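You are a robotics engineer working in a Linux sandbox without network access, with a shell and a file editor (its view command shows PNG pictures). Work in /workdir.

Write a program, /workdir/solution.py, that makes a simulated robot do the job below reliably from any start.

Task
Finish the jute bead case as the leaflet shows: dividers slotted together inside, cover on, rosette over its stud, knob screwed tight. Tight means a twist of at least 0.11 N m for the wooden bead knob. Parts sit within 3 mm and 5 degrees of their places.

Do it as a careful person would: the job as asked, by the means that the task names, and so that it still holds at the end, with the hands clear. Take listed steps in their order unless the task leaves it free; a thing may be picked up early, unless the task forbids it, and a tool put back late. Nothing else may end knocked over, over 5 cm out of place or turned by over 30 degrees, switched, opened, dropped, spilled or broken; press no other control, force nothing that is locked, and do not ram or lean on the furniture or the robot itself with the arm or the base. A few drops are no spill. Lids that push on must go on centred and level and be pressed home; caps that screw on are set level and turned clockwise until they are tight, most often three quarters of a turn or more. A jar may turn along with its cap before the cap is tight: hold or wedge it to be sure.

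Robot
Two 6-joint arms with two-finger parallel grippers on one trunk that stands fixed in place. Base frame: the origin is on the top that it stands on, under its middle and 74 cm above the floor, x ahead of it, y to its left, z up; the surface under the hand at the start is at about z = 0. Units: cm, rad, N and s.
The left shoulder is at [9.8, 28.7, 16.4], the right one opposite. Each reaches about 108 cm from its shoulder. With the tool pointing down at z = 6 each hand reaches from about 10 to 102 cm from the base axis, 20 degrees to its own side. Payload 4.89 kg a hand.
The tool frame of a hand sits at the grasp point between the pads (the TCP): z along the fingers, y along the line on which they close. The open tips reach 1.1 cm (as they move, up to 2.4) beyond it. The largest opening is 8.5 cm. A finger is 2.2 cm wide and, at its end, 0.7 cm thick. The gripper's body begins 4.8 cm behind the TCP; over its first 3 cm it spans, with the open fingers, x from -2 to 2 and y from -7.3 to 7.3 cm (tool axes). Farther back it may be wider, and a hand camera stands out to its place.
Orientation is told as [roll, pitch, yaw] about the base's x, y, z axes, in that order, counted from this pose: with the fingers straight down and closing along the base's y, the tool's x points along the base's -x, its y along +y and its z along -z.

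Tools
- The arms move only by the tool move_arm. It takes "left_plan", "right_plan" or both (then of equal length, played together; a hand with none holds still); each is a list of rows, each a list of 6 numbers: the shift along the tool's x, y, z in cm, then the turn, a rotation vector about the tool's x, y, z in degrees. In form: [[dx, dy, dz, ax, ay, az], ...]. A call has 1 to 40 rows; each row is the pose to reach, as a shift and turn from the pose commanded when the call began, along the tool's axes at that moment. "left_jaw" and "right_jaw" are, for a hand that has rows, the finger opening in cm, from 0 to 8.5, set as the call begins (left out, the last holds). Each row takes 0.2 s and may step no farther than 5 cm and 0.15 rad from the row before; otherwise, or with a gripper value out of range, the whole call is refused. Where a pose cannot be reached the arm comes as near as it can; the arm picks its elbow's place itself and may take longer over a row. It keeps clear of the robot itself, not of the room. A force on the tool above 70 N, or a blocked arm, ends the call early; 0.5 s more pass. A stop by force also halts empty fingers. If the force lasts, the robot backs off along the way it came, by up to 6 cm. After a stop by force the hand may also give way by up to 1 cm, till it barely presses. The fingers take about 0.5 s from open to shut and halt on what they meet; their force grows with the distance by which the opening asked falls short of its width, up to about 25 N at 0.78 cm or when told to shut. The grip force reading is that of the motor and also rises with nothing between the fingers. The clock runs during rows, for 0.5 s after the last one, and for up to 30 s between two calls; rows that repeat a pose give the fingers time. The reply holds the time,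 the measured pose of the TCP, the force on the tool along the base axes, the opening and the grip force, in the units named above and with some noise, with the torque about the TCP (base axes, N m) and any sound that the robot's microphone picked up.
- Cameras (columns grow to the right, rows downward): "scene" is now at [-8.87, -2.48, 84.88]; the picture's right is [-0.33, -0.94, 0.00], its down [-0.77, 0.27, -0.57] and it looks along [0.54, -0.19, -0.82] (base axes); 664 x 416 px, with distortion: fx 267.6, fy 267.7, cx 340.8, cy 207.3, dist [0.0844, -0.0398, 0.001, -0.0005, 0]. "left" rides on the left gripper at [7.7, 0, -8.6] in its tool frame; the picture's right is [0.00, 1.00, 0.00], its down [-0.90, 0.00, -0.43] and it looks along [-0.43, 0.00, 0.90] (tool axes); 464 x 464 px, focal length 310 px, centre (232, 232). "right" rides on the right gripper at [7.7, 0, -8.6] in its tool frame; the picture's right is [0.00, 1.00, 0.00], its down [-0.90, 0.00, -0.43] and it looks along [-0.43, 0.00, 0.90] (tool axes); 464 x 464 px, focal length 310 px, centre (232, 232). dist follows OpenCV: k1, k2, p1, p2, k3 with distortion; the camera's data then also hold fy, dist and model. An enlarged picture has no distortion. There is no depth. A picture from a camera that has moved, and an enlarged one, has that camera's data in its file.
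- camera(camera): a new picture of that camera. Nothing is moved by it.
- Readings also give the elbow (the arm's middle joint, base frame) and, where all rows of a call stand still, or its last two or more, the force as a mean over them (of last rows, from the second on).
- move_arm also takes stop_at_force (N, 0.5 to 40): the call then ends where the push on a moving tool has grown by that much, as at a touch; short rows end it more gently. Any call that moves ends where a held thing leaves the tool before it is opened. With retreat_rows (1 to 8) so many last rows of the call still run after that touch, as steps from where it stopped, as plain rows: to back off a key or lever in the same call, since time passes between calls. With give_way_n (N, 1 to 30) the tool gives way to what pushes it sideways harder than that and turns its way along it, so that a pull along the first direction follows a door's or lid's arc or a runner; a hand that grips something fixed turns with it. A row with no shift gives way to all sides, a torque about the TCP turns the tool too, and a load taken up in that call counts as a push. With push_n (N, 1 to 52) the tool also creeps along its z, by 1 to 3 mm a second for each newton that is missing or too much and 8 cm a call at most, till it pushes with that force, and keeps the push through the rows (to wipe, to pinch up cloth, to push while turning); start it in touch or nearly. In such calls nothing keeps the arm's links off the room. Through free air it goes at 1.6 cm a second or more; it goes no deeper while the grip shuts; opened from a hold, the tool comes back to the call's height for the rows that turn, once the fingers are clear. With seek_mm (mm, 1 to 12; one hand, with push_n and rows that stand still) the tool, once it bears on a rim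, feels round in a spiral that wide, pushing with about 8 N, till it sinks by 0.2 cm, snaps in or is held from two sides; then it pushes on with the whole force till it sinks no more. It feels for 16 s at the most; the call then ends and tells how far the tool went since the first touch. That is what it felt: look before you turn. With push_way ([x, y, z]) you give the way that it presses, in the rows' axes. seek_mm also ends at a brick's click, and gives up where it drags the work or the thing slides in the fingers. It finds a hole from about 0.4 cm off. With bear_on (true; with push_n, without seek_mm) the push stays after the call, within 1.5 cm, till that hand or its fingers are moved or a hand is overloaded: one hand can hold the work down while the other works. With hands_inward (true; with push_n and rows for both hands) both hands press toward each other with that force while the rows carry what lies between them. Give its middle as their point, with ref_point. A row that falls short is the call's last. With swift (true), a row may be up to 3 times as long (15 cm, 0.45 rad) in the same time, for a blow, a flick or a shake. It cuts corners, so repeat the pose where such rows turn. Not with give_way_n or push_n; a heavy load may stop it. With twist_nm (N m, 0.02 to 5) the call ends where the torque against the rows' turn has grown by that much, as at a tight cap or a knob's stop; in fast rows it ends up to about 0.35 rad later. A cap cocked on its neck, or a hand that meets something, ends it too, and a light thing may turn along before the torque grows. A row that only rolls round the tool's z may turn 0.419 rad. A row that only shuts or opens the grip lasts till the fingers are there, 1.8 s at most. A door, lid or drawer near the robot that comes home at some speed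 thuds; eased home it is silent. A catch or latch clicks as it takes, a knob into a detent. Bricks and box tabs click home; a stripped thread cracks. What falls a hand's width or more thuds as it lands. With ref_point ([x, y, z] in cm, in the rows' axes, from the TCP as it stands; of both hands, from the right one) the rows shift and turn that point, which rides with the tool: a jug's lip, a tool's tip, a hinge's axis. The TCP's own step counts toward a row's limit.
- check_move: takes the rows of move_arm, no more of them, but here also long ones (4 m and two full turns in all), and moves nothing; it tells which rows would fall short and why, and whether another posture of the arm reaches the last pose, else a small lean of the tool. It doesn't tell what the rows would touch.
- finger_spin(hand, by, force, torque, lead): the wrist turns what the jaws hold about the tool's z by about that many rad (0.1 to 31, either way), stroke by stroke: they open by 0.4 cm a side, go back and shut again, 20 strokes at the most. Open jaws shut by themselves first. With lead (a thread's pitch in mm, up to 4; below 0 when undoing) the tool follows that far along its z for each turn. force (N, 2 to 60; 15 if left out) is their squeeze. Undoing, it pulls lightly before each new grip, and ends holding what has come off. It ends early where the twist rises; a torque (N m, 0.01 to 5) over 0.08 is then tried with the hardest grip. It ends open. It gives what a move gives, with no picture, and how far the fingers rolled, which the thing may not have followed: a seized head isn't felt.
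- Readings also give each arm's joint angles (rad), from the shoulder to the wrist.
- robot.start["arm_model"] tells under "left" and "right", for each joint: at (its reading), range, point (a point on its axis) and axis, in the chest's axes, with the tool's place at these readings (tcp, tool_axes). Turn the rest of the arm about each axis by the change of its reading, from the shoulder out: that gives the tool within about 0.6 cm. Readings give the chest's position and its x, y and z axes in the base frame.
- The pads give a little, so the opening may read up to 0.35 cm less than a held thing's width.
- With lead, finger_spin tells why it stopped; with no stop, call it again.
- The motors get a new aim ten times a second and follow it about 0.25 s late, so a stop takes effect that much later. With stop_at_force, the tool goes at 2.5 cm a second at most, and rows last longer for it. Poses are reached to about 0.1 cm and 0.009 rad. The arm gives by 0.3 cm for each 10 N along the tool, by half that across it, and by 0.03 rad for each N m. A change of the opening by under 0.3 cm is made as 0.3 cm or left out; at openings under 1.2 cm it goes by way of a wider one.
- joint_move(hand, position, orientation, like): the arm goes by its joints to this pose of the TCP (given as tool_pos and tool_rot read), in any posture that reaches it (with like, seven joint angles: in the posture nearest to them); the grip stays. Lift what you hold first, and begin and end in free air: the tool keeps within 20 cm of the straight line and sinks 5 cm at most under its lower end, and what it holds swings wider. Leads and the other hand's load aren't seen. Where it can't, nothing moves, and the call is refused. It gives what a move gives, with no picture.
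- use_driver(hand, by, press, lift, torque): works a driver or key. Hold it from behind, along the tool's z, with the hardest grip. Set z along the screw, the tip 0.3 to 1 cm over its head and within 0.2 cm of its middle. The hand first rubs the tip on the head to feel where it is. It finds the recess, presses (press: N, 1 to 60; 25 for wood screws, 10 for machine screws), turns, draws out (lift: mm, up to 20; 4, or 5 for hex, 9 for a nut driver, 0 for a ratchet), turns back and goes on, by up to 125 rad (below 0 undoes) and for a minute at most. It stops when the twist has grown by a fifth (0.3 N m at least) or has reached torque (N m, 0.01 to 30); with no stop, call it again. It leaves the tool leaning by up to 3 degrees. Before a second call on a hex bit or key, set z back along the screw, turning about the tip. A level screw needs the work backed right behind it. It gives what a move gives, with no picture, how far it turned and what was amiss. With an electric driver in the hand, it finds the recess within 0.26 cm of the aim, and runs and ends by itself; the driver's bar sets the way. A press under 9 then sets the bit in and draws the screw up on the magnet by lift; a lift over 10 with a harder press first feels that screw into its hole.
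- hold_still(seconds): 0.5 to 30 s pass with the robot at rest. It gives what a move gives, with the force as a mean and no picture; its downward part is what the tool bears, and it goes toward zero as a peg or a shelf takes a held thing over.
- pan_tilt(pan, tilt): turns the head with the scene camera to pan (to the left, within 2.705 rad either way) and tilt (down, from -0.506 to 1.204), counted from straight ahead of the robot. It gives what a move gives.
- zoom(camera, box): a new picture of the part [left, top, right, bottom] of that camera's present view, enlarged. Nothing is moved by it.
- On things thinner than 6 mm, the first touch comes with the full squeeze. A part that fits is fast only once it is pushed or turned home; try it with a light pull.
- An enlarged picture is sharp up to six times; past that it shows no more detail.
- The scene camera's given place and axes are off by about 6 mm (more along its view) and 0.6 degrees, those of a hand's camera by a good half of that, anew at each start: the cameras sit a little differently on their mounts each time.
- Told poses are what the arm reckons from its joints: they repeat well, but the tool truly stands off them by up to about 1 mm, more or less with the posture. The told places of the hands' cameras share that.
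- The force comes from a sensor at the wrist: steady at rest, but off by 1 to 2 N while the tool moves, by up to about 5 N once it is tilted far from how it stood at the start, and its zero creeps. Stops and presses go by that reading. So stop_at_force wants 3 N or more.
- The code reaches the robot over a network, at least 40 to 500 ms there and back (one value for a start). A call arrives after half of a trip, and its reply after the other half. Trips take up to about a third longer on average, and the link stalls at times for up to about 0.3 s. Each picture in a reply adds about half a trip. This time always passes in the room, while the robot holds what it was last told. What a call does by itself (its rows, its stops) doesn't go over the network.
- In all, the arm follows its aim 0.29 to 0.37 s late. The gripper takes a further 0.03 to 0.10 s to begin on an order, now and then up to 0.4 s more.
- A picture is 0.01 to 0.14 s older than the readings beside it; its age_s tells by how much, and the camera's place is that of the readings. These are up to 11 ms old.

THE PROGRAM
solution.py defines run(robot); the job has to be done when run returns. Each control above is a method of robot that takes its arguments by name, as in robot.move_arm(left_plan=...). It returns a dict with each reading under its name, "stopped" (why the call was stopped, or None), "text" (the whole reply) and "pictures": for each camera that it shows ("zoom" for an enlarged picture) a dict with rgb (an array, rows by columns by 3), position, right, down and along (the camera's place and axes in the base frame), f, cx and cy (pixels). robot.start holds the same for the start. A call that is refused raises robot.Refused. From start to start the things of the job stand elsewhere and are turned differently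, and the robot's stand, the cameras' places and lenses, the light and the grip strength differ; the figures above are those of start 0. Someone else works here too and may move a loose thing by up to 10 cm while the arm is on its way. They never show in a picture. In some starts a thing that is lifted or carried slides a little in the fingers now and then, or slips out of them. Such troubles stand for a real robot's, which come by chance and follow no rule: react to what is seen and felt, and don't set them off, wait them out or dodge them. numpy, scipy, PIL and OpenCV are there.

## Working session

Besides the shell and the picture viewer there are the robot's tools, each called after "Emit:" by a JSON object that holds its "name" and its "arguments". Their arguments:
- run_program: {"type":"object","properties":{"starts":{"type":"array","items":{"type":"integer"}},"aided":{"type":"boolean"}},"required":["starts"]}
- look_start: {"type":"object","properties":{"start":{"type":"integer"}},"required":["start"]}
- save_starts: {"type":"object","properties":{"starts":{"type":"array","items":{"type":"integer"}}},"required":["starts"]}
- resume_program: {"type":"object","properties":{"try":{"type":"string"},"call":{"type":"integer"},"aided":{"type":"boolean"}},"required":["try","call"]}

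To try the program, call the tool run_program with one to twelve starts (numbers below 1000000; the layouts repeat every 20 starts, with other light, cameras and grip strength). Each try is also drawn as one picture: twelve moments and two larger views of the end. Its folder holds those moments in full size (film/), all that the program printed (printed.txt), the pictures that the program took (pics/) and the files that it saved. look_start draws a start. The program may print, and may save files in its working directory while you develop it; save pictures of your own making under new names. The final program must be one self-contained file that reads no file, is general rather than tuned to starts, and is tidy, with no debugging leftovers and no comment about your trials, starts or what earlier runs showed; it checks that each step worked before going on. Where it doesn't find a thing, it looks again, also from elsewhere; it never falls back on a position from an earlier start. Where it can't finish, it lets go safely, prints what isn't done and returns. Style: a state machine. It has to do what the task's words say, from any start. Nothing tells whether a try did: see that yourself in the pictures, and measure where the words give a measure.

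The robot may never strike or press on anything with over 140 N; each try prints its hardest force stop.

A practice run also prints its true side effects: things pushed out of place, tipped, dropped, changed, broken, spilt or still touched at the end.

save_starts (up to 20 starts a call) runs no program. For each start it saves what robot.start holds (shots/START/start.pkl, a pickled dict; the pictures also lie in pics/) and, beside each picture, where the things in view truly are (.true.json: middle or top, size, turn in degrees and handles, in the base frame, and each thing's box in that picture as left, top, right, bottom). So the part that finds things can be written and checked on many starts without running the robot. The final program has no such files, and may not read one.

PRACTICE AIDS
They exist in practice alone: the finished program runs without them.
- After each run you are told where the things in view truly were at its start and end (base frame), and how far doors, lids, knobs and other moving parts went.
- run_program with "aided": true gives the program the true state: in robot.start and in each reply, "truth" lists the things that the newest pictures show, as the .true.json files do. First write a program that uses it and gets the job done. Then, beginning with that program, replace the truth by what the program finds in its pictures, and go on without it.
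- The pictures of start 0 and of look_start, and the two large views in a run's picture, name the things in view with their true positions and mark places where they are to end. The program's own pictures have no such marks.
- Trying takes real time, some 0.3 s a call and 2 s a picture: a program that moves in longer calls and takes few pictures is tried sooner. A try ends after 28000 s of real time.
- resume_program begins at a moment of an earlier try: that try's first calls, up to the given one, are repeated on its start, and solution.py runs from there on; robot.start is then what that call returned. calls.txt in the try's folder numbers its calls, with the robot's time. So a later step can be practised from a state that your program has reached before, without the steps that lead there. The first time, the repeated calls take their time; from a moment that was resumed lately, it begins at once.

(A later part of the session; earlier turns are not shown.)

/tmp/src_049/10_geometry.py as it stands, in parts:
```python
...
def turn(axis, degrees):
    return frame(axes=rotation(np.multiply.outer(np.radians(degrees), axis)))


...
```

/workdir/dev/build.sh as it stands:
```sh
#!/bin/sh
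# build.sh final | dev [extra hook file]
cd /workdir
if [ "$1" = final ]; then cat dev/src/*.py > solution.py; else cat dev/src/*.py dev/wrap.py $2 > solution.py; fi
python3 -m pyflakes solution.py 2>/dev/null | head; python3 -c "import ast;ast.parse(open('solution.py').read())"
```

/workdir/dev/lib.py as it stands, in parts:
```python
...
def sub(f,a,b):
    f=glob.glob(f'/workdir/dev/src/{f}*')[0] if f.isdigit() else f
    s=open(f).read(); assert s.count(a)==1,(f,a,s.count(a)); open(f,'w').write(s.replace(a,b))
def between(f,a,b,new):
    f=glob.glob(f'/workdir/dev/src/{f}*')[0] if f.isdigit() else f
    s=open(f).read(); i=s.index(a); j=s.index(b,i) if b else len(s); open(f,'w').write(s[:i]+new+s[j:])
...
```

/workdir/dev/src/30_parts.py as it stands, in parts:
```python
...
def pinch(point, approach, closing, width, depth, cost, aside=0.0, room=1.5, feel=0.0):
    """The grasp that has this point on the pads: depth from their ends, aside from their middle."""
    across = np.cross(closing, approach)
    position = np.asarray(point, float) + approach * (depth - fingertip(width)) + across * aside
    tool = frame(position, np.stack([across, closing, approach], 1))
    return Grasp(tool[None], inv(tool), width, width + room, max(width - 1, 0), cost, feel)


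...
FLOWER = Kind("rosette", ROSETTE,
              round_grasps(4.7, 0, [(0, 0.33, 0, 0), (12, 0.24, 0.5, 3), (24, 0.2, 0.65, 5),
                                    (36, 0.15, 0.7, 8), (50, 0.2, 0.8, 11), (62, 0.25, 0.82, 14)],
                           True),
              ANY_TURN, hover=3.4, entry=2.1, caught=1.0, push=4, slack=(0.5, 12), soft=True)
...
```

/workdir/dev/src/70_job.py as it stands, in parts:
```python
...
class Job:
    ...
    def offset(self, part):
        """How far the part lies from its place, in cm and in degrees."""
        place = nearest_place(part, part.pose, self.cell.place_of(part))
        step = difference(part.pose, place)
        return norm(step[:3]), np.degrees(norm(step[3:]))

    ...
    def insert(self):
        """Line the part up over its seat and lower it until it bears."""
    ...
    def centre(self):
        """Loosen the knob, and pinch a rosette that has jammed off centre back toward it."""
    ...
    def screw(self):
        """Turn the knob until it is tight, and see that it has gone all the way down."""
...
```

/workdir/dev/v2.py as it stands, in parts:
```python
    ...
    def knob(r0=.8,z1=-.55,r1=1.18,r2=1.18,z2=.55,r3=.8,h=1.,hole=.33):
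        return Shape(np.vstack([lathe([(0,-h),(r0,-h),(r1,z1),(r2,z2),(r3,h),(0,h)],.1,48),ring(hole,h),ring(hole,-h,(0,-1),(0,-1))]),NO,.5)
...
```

```bash
cd /workdir && diff -r /tmp/src_049 dev/src
```

```text
diff -r /tmp/src_049/30_parts.py dev/src/30_parts.py
267c267,268
< PITCH = 1.0  # mm
---
> RIM_TO_KNOB = pinch((0.55, 0, 0.8), *turn(Y, 16)[:3, [2, 0]].T * [[-1], [1]], 4.05, 0.6, 0, room=2.5)
> PITCH = 0.1
diff -r /tmp/src_049/40_arm.py dev/src/40_arm.py
182a183,189
>     def spin(self, turns, torque):
>         """Turn the knob on, or off below 0; gives the turns made, and what stopped them."""
>         reply = self.robot.finger_spin(hand=self.side, by=2 * np.pi * turns, force=15,
>                                        torque=torque, lead=np.copysign(10 * PITCH, turns))
>         self.took(reply)
>         return abs(reply["fingers rolled"]) / (2 * np.pi), reply["stopped"] or ""
> 
diff -r /tmp/src_049/50_cell.py dev/src/50_cell.py
25c25
<         self.cover = next(part for part in self.parts if part.kind is LID)
---
>         *_, self.cover, _, self.knob = self.parts
diff -r /tmp/src_049/70_job.py dev/src/70_job.py
256a257,259
>         capped = cell.knob.pose is not None and self.offset(cell.knob)[0] < 1
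>         if part.kind is FLOWER and capped and distance < 1.5:
>             return self.centre
596,599c599,602
<     def spin(self, way, torque):
<         """Take the knob from straight above and turn it until that stops; tell how it stopped."""
<         cell, part = self.cell, self.part
<         centre = np.append(cell.place_of(part)[:2, 3], part.pose[2, 3])
---
>     def onto_knob(self):
>         """Bring the open fingers of a hand down round the knob on its stud; gives that hand."""
>         cell, knob = self.cell, self.cell.knob
>         centre = np.append(cell.place_of(knob)[:2, 3], knob.pose[2, 3])
604,615c607,609
<                 break
<         else:
<             raise Setback("no hand can get over the knob")
<         self.arm = arm
<         arm.slide(tool, 0.4, stop_at_force=5)
<         for _ in range(5):
<             reply = self.robot.finger_spin(hand=arm.side, by=25 * way, force=15, torque=torque,
<                                            lead=way * PITCH)
<             arm.took(reply)
<             if reply["stopped"]:
<                 break
<         return reply["stopped"] or ""
---
>                 arm.slide(tool, 0.4, stop_at_force=5)
>                 return arm
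>         raise Setback("no hand can get over the knob")
618,621c612,624
<         """Take the knob off the stud."""
<         self.spin(-1, 3 * TWIST)
<         part, arm = self.part, self.arm
<         holding = arm.width < FROM_ABOVE.width + 0.2
---
>         """Take the knob off the stud.
> 
>         The loose cover can rise with the knob, which then feels free, so the turns are counted.
>         """
>         arm = self.onto_knob()
>         start, risen = arm.aim, 0.0
>         for _ in range(16):
>             turns, _ = arm.spin(-4, 3 * TWIST)
>             risen += turns * PITCH
>             if risen > BEAD.thread + PITCH:
>                 break
>             arm.slide(shift(z=risen) @ start, 0.2, stop_at_force=4)
>         holding = risen > BEAD.thread and arm.width < FROM_ABOVE.width + 0.2
623c626,628
<             arm.take_up(part, arm.tool @ FROM_ABOVE.grip, FROM_ABOVE)
---
>             arm.take_up(self.part, arm.tool @ FROM_ABOVE.grip, FROM_ABOVE)
>         else:
>             arm.set_jaw(FROM_ABOVE.opening)
628a634,654
>     def centre(self):
>         """Loosen the knob, and pinch a rosette that has jammed off centre back toward it."""
>         cell, part = self.cell, self.part
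>         arm = self.onto_knob()
>         start, cell.knob.done = arm.aim, False
>         arm.spin(-0.5, 3 * TWIST)
>         arm.slide(frame(start[:3, 3], arm.aim[:3, :3]), 0.2, stop_at_force=4)
>         arm.set_jaw(FROM_ABOVE.opening)
>         arm.slide(shift(z=4) @ start, 2.0)
>         place = cell.place_of(part)[:3, 3]
>         x, y, _ = part.pose[:3, 3] - place
>         tools = frame(place, rotation(Z * np.arctan2(y, x))) @ RIM_TO_KNOB.tool @ HALF_TURN
>         index = cell.travel(arm, tools @ BACK_OFF[-1], RIM_TO_KNOB.opening, tools)
>         if index is None:
>             raise Setback("the hand found no way to the rosette's rim")
>         arm.slide(tools[index], 0.4, stop_at_force=4)
>         arm.set_jaw(RIM_TO_KNOB.width - 0.3)
>         arm.set_jaw(RIM_TO_KNOB.opening)
>         arm.slide(arm.aim @ BACK_OFF[-1], 2.0)
>         return self.review
> 
631,633c657,662
<         stop = self.spin(1, TWIST)
<         cell, part, arm = self.cell, self.part, self.arm
<         arm.set_jaw(4.0)
---
>         cell, part, arm = self.cell, self.part, self.onto_knob()
>         for _ in range(5):
>             _, stop = arm.spin(4, TWIST)
>             if stop:
>                 break
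>         arm.set_jaw(FROM_ABOVE.opening)
```

```bash
cd /workdir && sed -n 312,400p dev/src/70_job.py; sed -n 255,299p dev/src/30_parts.py
```

```text
            upright = frame(axes=rotation(swing(unit(tools[:, :3, 2].sum(0)), -Z)))
            poses = np.concatenate(MEETING_POINTS[:, None] @ ANY_TURN @ upright)
            giving, taking = poses @ tools[0], poses @ tools[1]
            room = np.min([cell.gaps(giver, giving, hand, [part], True),
                           cell.gaps(taker, taking, gripper_boxes(grasp.opening), [part], True),
                           clearance(giver.posture(giving)[0], taker.posture(taking)[0], 4) - 2], 0)
            costs = (8 * giver.crossing(giving) + giver.strain(giving) + taker.strain(taking)
                     + poses[:, 2, 3] / 10 - np.maximum(room, 0))
            if (room > 1).any():
                yield poses[np.where(room > 1, costs, np.inf).argmin()], grasp

    def grasps(self, arm):
        """The grasps for which this arm has room, the easiest first."""
        cell, part = self.cell, self.part
        grasps = part.kind.grasps_at(part.pose)
        tools = part.pose @ np.array([grasp.tool for grasp in grasps])
        costs = [grasp.cost for grasp in grasps] + lean_of(tools) / 12 + arm.strain(tools)
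        for index in np.argsort(costs):
            grasp = grasps[index]
            way = part.pose @ grasp.way
            if lean_of(way[0]) < STEEPEST and all(
                    cell.gaps(arm, poses, gripper_boxes(opening), [part], True).min() > 0
                    for poses, opening in ((way, grasp.opening), (way[-1:], grasp.width),
                                           (way[0] @ BACK_OFF[1:], grasp.opening))):
                yield grasp

    def reach(self):
        """Bring a hand to a grasp that lets it place the part, or pass it on, or just shift it."""
        cell, part = self.cell, self.part
        arms = cell.nearest_first(part.pose[:3, 3])
        tests = ((lambda *hold: len(self.placings(*hold)), 40),
                 (lambda *hold: next(self.handovers(*hold), None), 3))
        for (test, count), arm in itertools.product(tests, arms):
            useful = (grasp for grasp in self.grasps(arm) if test(arm, grasp.grip, grasp))
            if self.approach(arm, part.pose, list(itertools.islice(useful, count))):
                return self.close
        for arm in arms:
            from_above = sorted(self.grasps(arm), key=lambda grasp: round(grasp.tool[2, 2], 2))
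            if self.approach(arm, part.pose, from_above[::len(from_above) // 40 + 1]):
                return self.close
        for twin in cell.twins(part):
            beside = twin.pose is not None and norm((twin.pose - part.pose)[:3, 3]) < 12
            if beside and part.pose[2, 2] < 0.99 < twin.pose[2, 2]:
                part.pose, twin.pose = twin.pose, part.pose  # a neighbour in its rack goes first
                return self.find
        return self.shove

    def shove(self):
        """Push a part that no hand can grasp a little toward open ground, with shut fingers.

        The fingers rise as they push, so that the part is not driven into a gap.
        """
        cell, part = self.cell, self.part
        middle = part.pose[:3, 3]
        corners = np.vstack(carry(part.pose @ part.kind.shape.boxes, CUBE)) - middle
        aside, depth, yaw, pitch = combos((0, 0.6, -0.6, 1.2, -1.2), (0.8, 0.5, 0.25, 0.05),
                                          range(0, 360, 90), (0, 25, -25))
        tips = tool_pose(np.stack([0 * aside, aside, -depth], 1), yaw, pitch)
        costs = np.abs(aside) + np.abs(pitch) / 20 - 3 * depth
        for way, arm in itertools.product(cell.ways_out(part), cell.nearest_first(middle)):
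            rear = corners[np.argsort(corners @ way)[:4]]
            behind = middle + way * (rear[0] @ way - 1.7) + Z * rear[:, 2].mean()
            starts = frame(behind, rotation(Z * np.arctan2(way[1], way[0]))) @ tips
            starts = starts[np.argsort(costs + arm.strain(starts))] @ shift(z=-fingertip(0))
            for stroke in frame(np.linspace(0 * way, 3 * way, 4)):
                gaps = cell.gaps(arm, stroke @ starts, gripper_boxes(0), [part], True)
                starts = starts[gaps > 0]
            if cell.travel(arm, shift(z=3) @ starts[:6], 0.0, stroke @ starts) is not None:
                arm.slide(shift(z=-3.2) @ arm.aim, 0.4, stop_at_force=3)
                arm.slide(shift(z=0.12) @ arm.aim)
                rise = max(behind[2] + fingertip(0) - arm.aim[2, 3], 0)
                arm.slide(shift(z=rise) @ stroke @ arm.aim, 0.2, stop_at_force=4)
                arm.slide(frame(5 * Z - way) @ arm.aim, 2.0)
                part.pose, part.near = None, middle
                self.setbacks[part] += 1
                return self.review
        raise Setback(f"no hand can get at the {part.kind.name}")

    def approach(self, arm, pose, grasps):
        """Go to just short of one of the grasps; tell if there was a way."""
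        if not grasps:
            return False
        tools = pose @ np.array([grasp.tool for grasp in grasps])
        index = self.cell.travel(arm, tools @ BACK_OFF[-1], grasps[0].opening, tools)
        if index is not None:
            self.arm, self.grasp = arm, grasps[index]
        return index is not None

    def close(self):
              round_grasps(4.7, 0, [(0, 0.33, 0, 0), (12, 0.24, 0.5, 3), (24, 0.2, 0.65, 5),
                                    (36, 0.15, 0.7, 8), (50, 0.2, 0.8, 11), (62, 0.25, 0.82, 14)],
                           True),
              ANY_TURN, hover=3.4, entry=2.1, caught=1.0, push=4, slack=(0.5, 12), soft=True)
BEAD = Kind("knob", KNOB,
            round_grasps(2.4, 0, [(0, 0.65, 0, 0), (15, 0.6, 0, 2), (30, 0.55, 0.2, 3),
                                  (45, 0.5, 0.3, 4), (45, 0.5, -0.3, 4), (60, 0.5, -0.3, 6),
                                  (85, 0.6, 0, 9)], True),
            np.concatenate([ANY_TURN, turn(X, 180) @ ANY_TURN]),
            hover=1.9, entry=0.6, caught=0.3, push=4, slack=(0.25, 15), thread=0.6)
DIVIDERS = (LONG, SHORT)
FROM_ABOVE = pinch((0, 0, 0), -Z, Y, 2.4, 0.6, 0)  # the grasp for turning the knob
RIM_TO_KNOB = pinch((0.55, 0, 0.8), *turn(Y, 16)[:3, [2, 0]].T * [[-1], [1]], 4.05, 0.6, 0, room=2.5)
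PITCH = 0.1
TWIST = 0.16  # N m, with a margin over the 0.11 that counts as tight


@dataclass(eq=False)
class Part:
    kind: Kind
    place: np.ndarray  # in the frame of the board, or of the part that it goes on
    on: "Part" = None
    pose: np.ndarray = None  # None while it is held or lost
    near: np.ndarray = None  # where it was last known to be
    done: bool = False


def nearest_place(part, pose, place):
    """The place, turned as far toward the pose as the part's symmetry allows."""
    places = place @ part.kind.symmetries
    place = places[norm(difference(pose, places)[:, 3:], axis=1).argmin()]
    if part.on:
        return frame(place[:3, 3], rotation(swing(pose[:3, 2], place[:3, 2])) @ pose[:3, :3])
    return place


def kit():
    """The parts in the leaflet's order."""
    middle = FLOOR + 1.9
    parts = [Part(LONG, shift(0, y, middle)) for y in (-1.7, 1.7)]
    parts += [Part(SHORT, shift(x, 0, middle) @ turn(Z, 90)) for x in (-3.8, 0, 3.8)]
    cover = Part(LID, shift(z=RIM))
    return parts + [cover, Part(FLOWER, shift(z=BOSS_TOP + 0.45), cover),
                    Part(BEAD, shift(z=BOSS_TOP + 1.92), cover)]
```

```bash
cd /workdir && cat dev/src/40_arm.py
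```

```text
# ------------------------------------------------------------------------------- one arm

class Setback(Exception):
    """A step has not worked."""


class Dropped(Setback):
    """The hand no longer holds its part."""


TOOL_DOWN = np.diag([-1.0, 1.0, -1.0, 1.0])
SAG = 1.3  # how far a part may slide down in the fingers unnoticed


def tool_pose(position, yaw=0.0, pitch=0.0):
    """With a positive pitch the fingers lean toward the hand's camera."""
    return frame(position) @ turn(Z, yaw) @ turn(Y, pitch) @ TOOL_DOWN


def lean_of(tools):
    return degrees_between(tools[..., :3, 2], -Z)


def straight(start, goal, stride=4.0):
    """Poses along the straight line, in steps that the arm accepts."""
    step = difference(start, goal)
    count = int(max(norm(step[:3]) / stride, norm(step[3:]) / 0.13)) + 1
    return nudged(start, np.outer(np.arange(1, count + 1) / count, step))


class Arm:
    def __init__(self, robot, side):
        self.robot, self.side, start = robot, side, robot.start
        self.read(start)
        self.aim, self.jaw = self.tool, self.width
        self.part = self.grip = None  # what it holds, and that part's pose in the tool frame
        self.grasp, self.least_width = None, 0.0
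        picture = Shot(start["pictures"][side])
        self.lens = inv(self.tool) @ picture.told
        self.mount, self.cast = np.eye(4), 0.0  # how the camera's place and colours are off
        self.f, self.centre, self.size = picture.f, picture.centre + 0.5, picture.size

        model = start["arm_model"][side]
        chest = frame(start["chest position"], np.transpose(start["chest axes"]))
        self.base, shoulder, _, elbow, bend, swivel, flange, tcp = carry(
            chest, np.array(model["point"] + [model["tcp"]]))
        axes = np.array(model["axis"]) @ chest[:3, :3].T
        wrist = swivel + axes[5] * ((flange - swivel) @ axes[5])
        self.offsets = (np.array([shoulder, elbow, wrist]) - self.base) @ axes[1]
        self.upper, self.fore = norm(np.cross([elbow - shoulder, bend - elbow], axes[1]), axis=1)
        self.neck, self.hand = norm(wrist - swivel), norm(tcp - wrist)
        self.roll_limit = model["range"][6][1] - 0.12

    def read(self, reply):
        side = self.side
        axes = Rotation.from_euler("xyz", reply[side + "_tool_rot"]).as_matrix()
        self.tool = frame(reply[side + "_tool_pos"], axes) @ TOOL_DOWN
        self.width = float(np.clip(reply[side + "_gripper_width"], 0, 8.5))
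        self.torque = np.array(reply[side + "_torque"])

    def posture(self, tools):
        """For each tool pose: the links' boxes, the last joint's angle, and if it is in reach."""
        forward = tools[:, :3, 2]
        wrist = tools[:, :3, 3] - self.hand * forward
        x, y, _ = (wrist - self.base).T
        radius = np.hypot(x, y)
        heading = np.arctan2(y, x) - np.arcsin(np.clip(self.offsets[2] / radius, -1, 1))
        ahead, aside, _ = rotation(np.outer(heading, Z)).transpose(2, 0, 1)
        neck = np.cross(forward, aside)
        swivel = wrist - self.neck * unit(neck)
        out, up = np.sum((swivel - self.base) * ahead, 1), swivel[:, 2] - self.base[2]
        span = np.hypot(out, up)
        rise = np.arctan2(up, out) + np.arccos(np.clip(
            (span ** 2 + self.upper ** 2 - self.fore ** 2) / (2 * span * self.upper), -1, 1))
        elbow = self.base + self.upper * (ahead * np.cos(rise)[:, None] + np.outer(np.sin(rise), Z))
        upper, fore = self.offsets[0] * aside, self.offsets[1] * aside
        bend = swivel - self.offsets[2] * aside + fore
        links = np.stack([beam(self.base + upper, elbow + upper, 6), beam(elbow + fore, bend, 4.6),
                          beam(bend, swivel, 4), beam(swivel, wrist, 4)], 1)
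        roll = np.arctan2(np.sum(tools[:, :3, 1] * neck, 1), -np.sum(tools[:, :3, 0] * neck, 1))
        able = ((radius > abs(self.offsets[2]) + 3) & (norm(neck, axis=1) > 0.3) & (span > 14)
                & (span < self.upper + self.fore - 2) & (np.abs(roll) < self.roll_limit))
        return links, roll, able

    def strain(self, tools):
        """A cost for poses that turn the wrist far, or the camera away from the robot."""
        return np.abs(self.posture(tools)[1]) + degrees_between(tools[:, :3, 0], -X) / 200

    def crossing(self, tools):
        """How far the hand leans over to the other arm's side, from -1 to 1."""
        return tools[:, 1, 2] * np.sign(self.base[1])

    def hand_boxes(self, opening=None, loaded=True):
        boxes = gripper_boxes(self.width if opening is None else opening)
        if loaded and self.part:
            return np.concatenate([self.grip @ self.part.kind.shape.boxes, boxes])
        return boxes

    def bulk(self, opening=None):
        """What has to stay clear on a way: also a new opening, and a part that slides down."""
        boxes = [self.hand_boxes()] + ([] if opening is None else [gripper_boxes(opening)])
        if self.part:
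            boxes.append(inv(self.tool) @ shift(z=-SAG) @ self.load @ self.part.kind.shape.boxes)
        return np.concatenate(boxes)

    def body(self, loaded=True):
        """The boxes of the arm as it stands; the camera comes last."""
        return np.concatenate([self.posture(self.tool[None])[0][0],
                               self.tool @ self.hand_boxes(loaded=loaded)])

    def arc(self, start, goal, long_way=False):
        """Poses that swing round the arm's base, three to each step that the arm accepts."""
        ends = np.array([start, goal])
        leans = swing(-Z, ends[:, :3, 2])
        level = rotation(-leans) @ ends[:, :3, :3]
        yaws = np.unwrap(np.arctan2(-level[:, 1, 0], -level[:, 0, 0]))
        if long_way:
            yaws[1] -= np.copysign(2 * np.pi, yaws[1] - yaws[0])
        x, y, _ = (ends[:, :3, 3] - self.base).T
        values = np.column_stack([np.hypot(x, y), np.unwrap(np.arctan2(y, x)), ends[:, 2, 3], yaws,
                                  leans])
        change = values[1] - values[0]
        length = norm([change[0], change[1] * values[:, 0].max(), change[2]])
        count = 3 * (int(max(length / 4, (abs(change[3]) + norm(change[4:])) / 0.135)) + 1)
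        values = values[0] + np.outer(np.arange(1, count + 1) / count, change)
        radius, heading, height, yaw = values[:, :4].T
        return (shift(self.base[0] + radius * np.cos(heading),
                      self.base[1] + radius * np.sin(heading), height)
                @ frame(axes=rotation(values[:, 4:])) @ turn(Z, np.degrees(yaw)) @ TOOL_DOWN)

    def plan(self, poses):
        """The rows for these poses; their rotation vectors keep growing past half a turn."""
        rows = to_step(inv(self.aim) @ poses)
        for before, vector in zip(rows[:, 3:], rows[1:, 3:]):
            if norm(vector - before) > np.pi:
                vector -= 2 * np.pi * unit(vector)
        return {self.side + "_plan": np.hstack([rows[:, :3], np.degrees(rows[:, 3:])]).tolist()}

    def reaches(self, poses, onward=None):
        """Ask the robot if it can follow these poses, and from there go straight onward."""
        picked = poses[::-1][::max(2, len(poses) // 30 + 1)][::-1]
        if onward is not None:
            picked = np.concatenate([picked, straight(poses[-1], onward, 0.7)])
        try:
            return "every row is in reach" in self.robot.check_move(**self.plan(picked))["text"]
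        except self.robot.Refused:
            return False

    def took(self, reply, goal=None):
        """Note a reply, and tell if the tool got to the goal.

        Rows count from the commanded pose, which is not told. It is the goal where the tool
        got there, and about the measured pose where it did not.
        """
        self.read(reply)
        miss = np.full(6, np.inf) if goal is None else difference(goal, self.tool)
        arrived = norm(miss[:3]) < 0.4 and norm(miss[3:]) < 0.04 and not reply["stopped"]
        on_course = arrived and "commanded pose" not in reply["text"]
        self.aim = nudged(goal, miss / 2) if on_course else self.tool
        if self.part and (self.width < self.least_width or "left the tool" in reply["text"]):
            raise Dropped(f"the {self.part.kind.name} slipped out of the {self.side} hand")
        return arrived

    def follow(self, poses, jaw=None, **options):
        """Go through the poses and come to rest; tell if the tool got to the last one."""
        if jaw is not None:
            self.jaw = options[self.side + "_jaw"] = float(jaw)
        poses = np.concatenate([poses, poses[-1:]])
        turned = norm(difference(self.aim, poses)[:, 3:], axis=1).max()
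        for part in np.array_split(poses, (len(poses) - 1) // (40 if turned < 2.8 else 21) + 1):
            reply = self.robot.move_arm(**self.plan(part), **options)
            if not self.took(reply, part[-1]) or "commanded pose" in reply["text"]:
                return norm(self.tool[:3, 3] - poses[-1, :3, 3]) < 0.4
        return True

    def slide(self, goal, stride=4.0, **options):
        return self.follow(straight(self.aim, goal, stride), **options)

    def set_jaw(self, opening):
        self.follow(np.array([self.aim] * 3), opening)

    def spin(self, turns, torque):
        """Turn the knob on, or off below 0; gives the turns made, and what stopped them."""
        reply = self.robot.finger_spin(hand=self.side, by=2 * np.pi * turns, force=15,
                                       torque=torque, lead=np.copysign(10 * PITCH, turns))
        self.took(reply)
        return abs(reply["fingers rolled"]) / (2 * np.pi), reply["stopped"] or ""

    @property
    def load(self):
        """The pose of the part in the hand."""
        return self.tool @ self.grip

    def squeeze(self):
        """How the fingers press the part narrower, where it is one that gives."""
        scale = np.diag([1, self.width / self.grasp.width if self.part.kind.soft else 1, 1, 1])
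        return self.tool @ scale @ inv(self.tool)

    def take_up(self, part, pose, grasp):
        self.part, self.grip, self.grasp = part, inv(self.tool) @ pose, grasp
        self.least_width = (min(self.width, grasp.width) + grasp.closed) / 2 - 0.05
        part.pose, part.done = None, False

    def let_go(self):
        """Open the hand just enough, and tell where its part was."""
        pose, self.part = self.load, None
        self.set_jaw(self.grasp.opening)
        return pose

    def picture(self, point=None, radius=0.0):
        """The whole view, or an enlarged one of the sphere round the point."""
        if point is not None:
            local = carry(inv(self.tool @ self.lens @ self.mount), np.array([point]))[0]
            half = max(radius * self.f * norm(local) / max(local[2], 1) ** 2, self.size[0] / 11)
            if half < 0.45 * self.size[0]:
                middle = np.clip(self.centre + self.f * local[:2] / max(local[2], 1), half,
                                 self.size - half)
                corners = np.concatenate([middle - half, middle + half]).astype(int).tolist()
                return self.robot.zoom(camera=self.side, box=corners)["pictures"]["zoom"]
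        return self.robot.camera(camera=self.side)["pictures"][self.side]
```

```bash
cd /workdir && python3 - <<'E'
import sys
sys.path.insert(0,'dev')
from lib import sub,between
sub('70','''        capped = cell.knob.pose is not None and self.offset(cell.knob)[0] < 1
        if part.kind is FLOWER and capped and distance < 1.5:
            return self.centre
''','''        if part.kind is FLOWER and cell.knob.done and distance < 1.5:
            return self.finish  # it is jammed on the stud, and would take the cover off with it
''')
between('70','    def centre(self):','    def screw(self):','')
sub('30','''RIM_TO_KNOB = pinch((0.55, 0, 0.8), *turn(Y, 16)[:3, [2, 0]].T * [[-1], [1]], 4.05, 0.6, 0, room=2.5)
''','')
E
grep -n "def centre\|def screw\|RIM_TO_KNOB\|room=" dev/src/*.py; awk 'length>100' dev/src/*.py; sed -n 195,254p dev/src/30_parts.py; sed -n 595,670p dev/src/70_job.py
```

```text
dev/src/30_parts.py:133:def pinch(point, approach, closing, width, depth, cost, aside=0.0, room=1.5, feel=0.0):
dev/src/30_parts.py:173:                                0.7 * np.sign(lean) * closing, room=1.0, feel=0.5))
dev/src/30_parts.py:193:                      depth, 2 + rise / 10 + room - depth + 2 * beyond, room=room)
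dev/src/30_parts.py:211:                                    way * aside, room=1.7))
dev/src/70_job.py:633:    def screw(self):
        under = shift(0, np.maximum(3.8 * np.cos(slant) + (0.4, -0.85) - tip[1], 0),
                      max(0.75 * over[2] + 0.2, 3.8 * np.sin(slant) - 1.4) - tip[2])
        way = ground @ [*frame(end * beyond) @ [*under, lifted], lifted] @ grasp.tool
        if clearance(way[:1, None] @ gripper_boxes(grasp.opening), boxes, 0.3)[0] > 0.2:
            grasps.append(replace(grasp, way=way, grip=grasp.grip @ turn(X, rise) @ inv(lying)))
    return grasps


def round_grasps(width, height, holds, upturned=False):
    """Across a round body at this height; holds lists (lean, depth, aside, cost)."""
    grasps = []
    for yaw, (lean, depth, aside, cost) in itertools.product(range(0, 360, 15), holds):
        for way in (1, -1) if lean else (1,):
            for over in (0, 180) if upturned else (0,):
                axes = (turn(Z, yaw) @ turn(Y, way * lean + over))[:3, :3]
                grasps.append(pinch(Z * height, -axes[:, 2], axes[:, 1], width, depth, cost,
                                    way * aside, room=1.7))
    return grasps


@dataclass(eq=False)
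class Kind:
    name: str
    shape: Shape
    grasps: list
    symmetries: np.ndarray
    hover: float  # how high over its seat it is measured in the hand
    entry: float  # how high over its seat it starts to engage
    caught: float  # how high over its seat it may be let go
    push: float  # N
    slack: tuple = (0.25, 4)  # how far from its place it may be seen, in cm and degrees
    thread: float = 0.0  # how far it is screwed down from its seat to its place
    soft: bool = False  # whether it gives in the fingers

    def grasps_at(self, pose):
        """The grasps with which to pick the part up where it lies so."""
        if self not in DIVIDERS:
            return self.grasps
        return self.grasps + edge_grasps(self.shape.boxes, pose) + scoops(self.shape.boxes, pose)

    def face(self, pose):
        """The normal of the part's broad side, which a camera should not see edge-on."""
        return None if self is BEAD else pose[:3, 1 if self in DIVIDERS else 2]

    def tilt(self, poses):
        """How many degrees the part is from lying the right way up."""
        upward = poses[..., 2, 1 if self in DIVIDERS else 2]
        upward = upward if self in (LID, FLOWER) else abs(upward)
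        return np.degrees(np.arccos(np.clip(upward, -1, 1)))


HALF_TURN, ANY_TURN = turn(Z, [0, 180]), turn(Z, np.arange(0, 360, 15))
LONG = Kind("long divider", divider_shape(14.85, (-3.8, 0, 3.8), 1, TAN), face_grasps(14.8),
            HALF_TURN, hover=6.8, entry=3.6, caught=2.6, push=5)
SHORT = Kind("short divider", divider_shape(9.8, (-1.7, 1.7), -1, PURPLE), face_grasps(9.8),
             HALF_TURN, hover=6.8, entry=3.8, caught=1.6, push=5)
LID = Kind("cover", COVER,
           round_grasps(4.0, 1.2, [(0, 0.35, 0, 0), (15, 0.25, 0.5, 3), (28, 0.15, 0.7, 6)]),
           HALF_TURN, hover=2.8, entry=0.9, caught=0.9, push=8, soft=True)
FLOWER = Kind("rosette", ROSETTE,
                return self.check
        raise Setback(f"no hand can get over the {part.kind.name}")

    def onto_knob(self):
        """Bring the open fingers of a hand down round the knob on its stud; gives that hand."""
        cell, knob = self.cell, self.cell.knob
        centre = np.append(cell.place_of(knob)[:2, 3], knob.pose[2, 3])
        tool = frame(centre) @ FROM_ABOVE.tool
        for arm in cell.nearest_first(centre):
            cell.park(cell.other(arm))
            if cell.travel(arm, [shift(z=3) @ tool], FROM_ABOVE.opening, [tool]) is not None:
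                arm.slide(tool, 0.4, stop_at_force=5)
                return arm
        raise Setback("no hand can get over the knob")

    def unscrew(self):
        """Take the knob off the stud.

        The loose cover can rise with the knob, which then feels free, so the turns are counted.
        """
        arm = self.onto_knob()
        start, risen = arm.aim, 0.0
        for _ in range(16):
            turns, _ = arm.spin(-4, 3 * TWIST)
            risen += turns * PITCH
            if risen > BEAD.thread + PITCH:
                break
            arm.slide(shift(z=risen) @ start, 0.2, stop_at_force=4)
        holding = risen > BEAD.thread and arm.width < FROM_ABOVE.width + 0.2
        if holding:
            arm.take_up(self.part, arm.tool @ FROM_ABOVE.grip, FROM_ABOVE)
        else:
            arm.set_jaw(FROM_ABOVE.opening)
        arm.slide(shift(z=5) @ arm.aim, 0.5)
        if not holding:
            raise Setback("the knob did not come off")
        return self.set_down

    def screw(self):
        """Turn the knob until it is tight, and see that it has gone all the way down."""
        cell, part, arm = self.cell, self.part, self.onto_knob()
        for _ in range(5):
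            _, stop = arm.spin(4, TWIST)
            if stop:
                break
        arm.set_jaw(FROM_ABOVE.opening)
        arm.slide(shift(z=5) @ arm.aim, 2.0)
        if not (self.examine(part, cell.place_of(part)) and self.in_place(part)):
            raise Setback("the knob is not seen all the way down")
        if "rose to the torque" not in stop:
            raise Setback("the knob is not tight yet")
        print(f"The knob has been tightened to {TWIST} N m.")
        return self.tick_off

    # ---- ending

    def give_up(self):
        """Put down what is held, as long as that is possible."""
        if self.holder and self.setbacks[self.part] < SETBACKS_PER_PART + 3:
            return self.set_down
        return self.finish

    def finish(self):
        """Draw both hands back, and tell how far the job has got."""
        left = ", ".join(part.kind.name for part in self.cell.parts if not part.done)
        print(f"Not done: {left}." if left else "The bead case is finished.")
        for arm in self.cell.arms * 2:
            with suppress(Setback, self.robot.Refused):
                self.cell.park(arm)


def run(robot):
    Job(robot).run()
```

```bash
cd /workdir && dev/build.sh final && md5sum solution.py && wc -l solution.py && cp solution.py /tmp/solution_066.py && rm -rf /tmp/src_066 && cp -r dev/src /tmp/src_066 && grep -n "truth\|open(\|pickle\|import " solution.py
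```

```text
97e4431a92522d231f43b8da6c35612f  solution.py
2132 solution.py
10:import itertools
11:from collections import Counter
12:from contextlib import suppress
13:from dataclasses import dataclass, replace
15:import cv2
16:import numpy as np
17:from numpy.linalg import inv, norm
18:from scipy.ndimage import map_coordinates
19:from scipy.optimize import least_squares
20:from scipy.spatial.transform import Rotation
```

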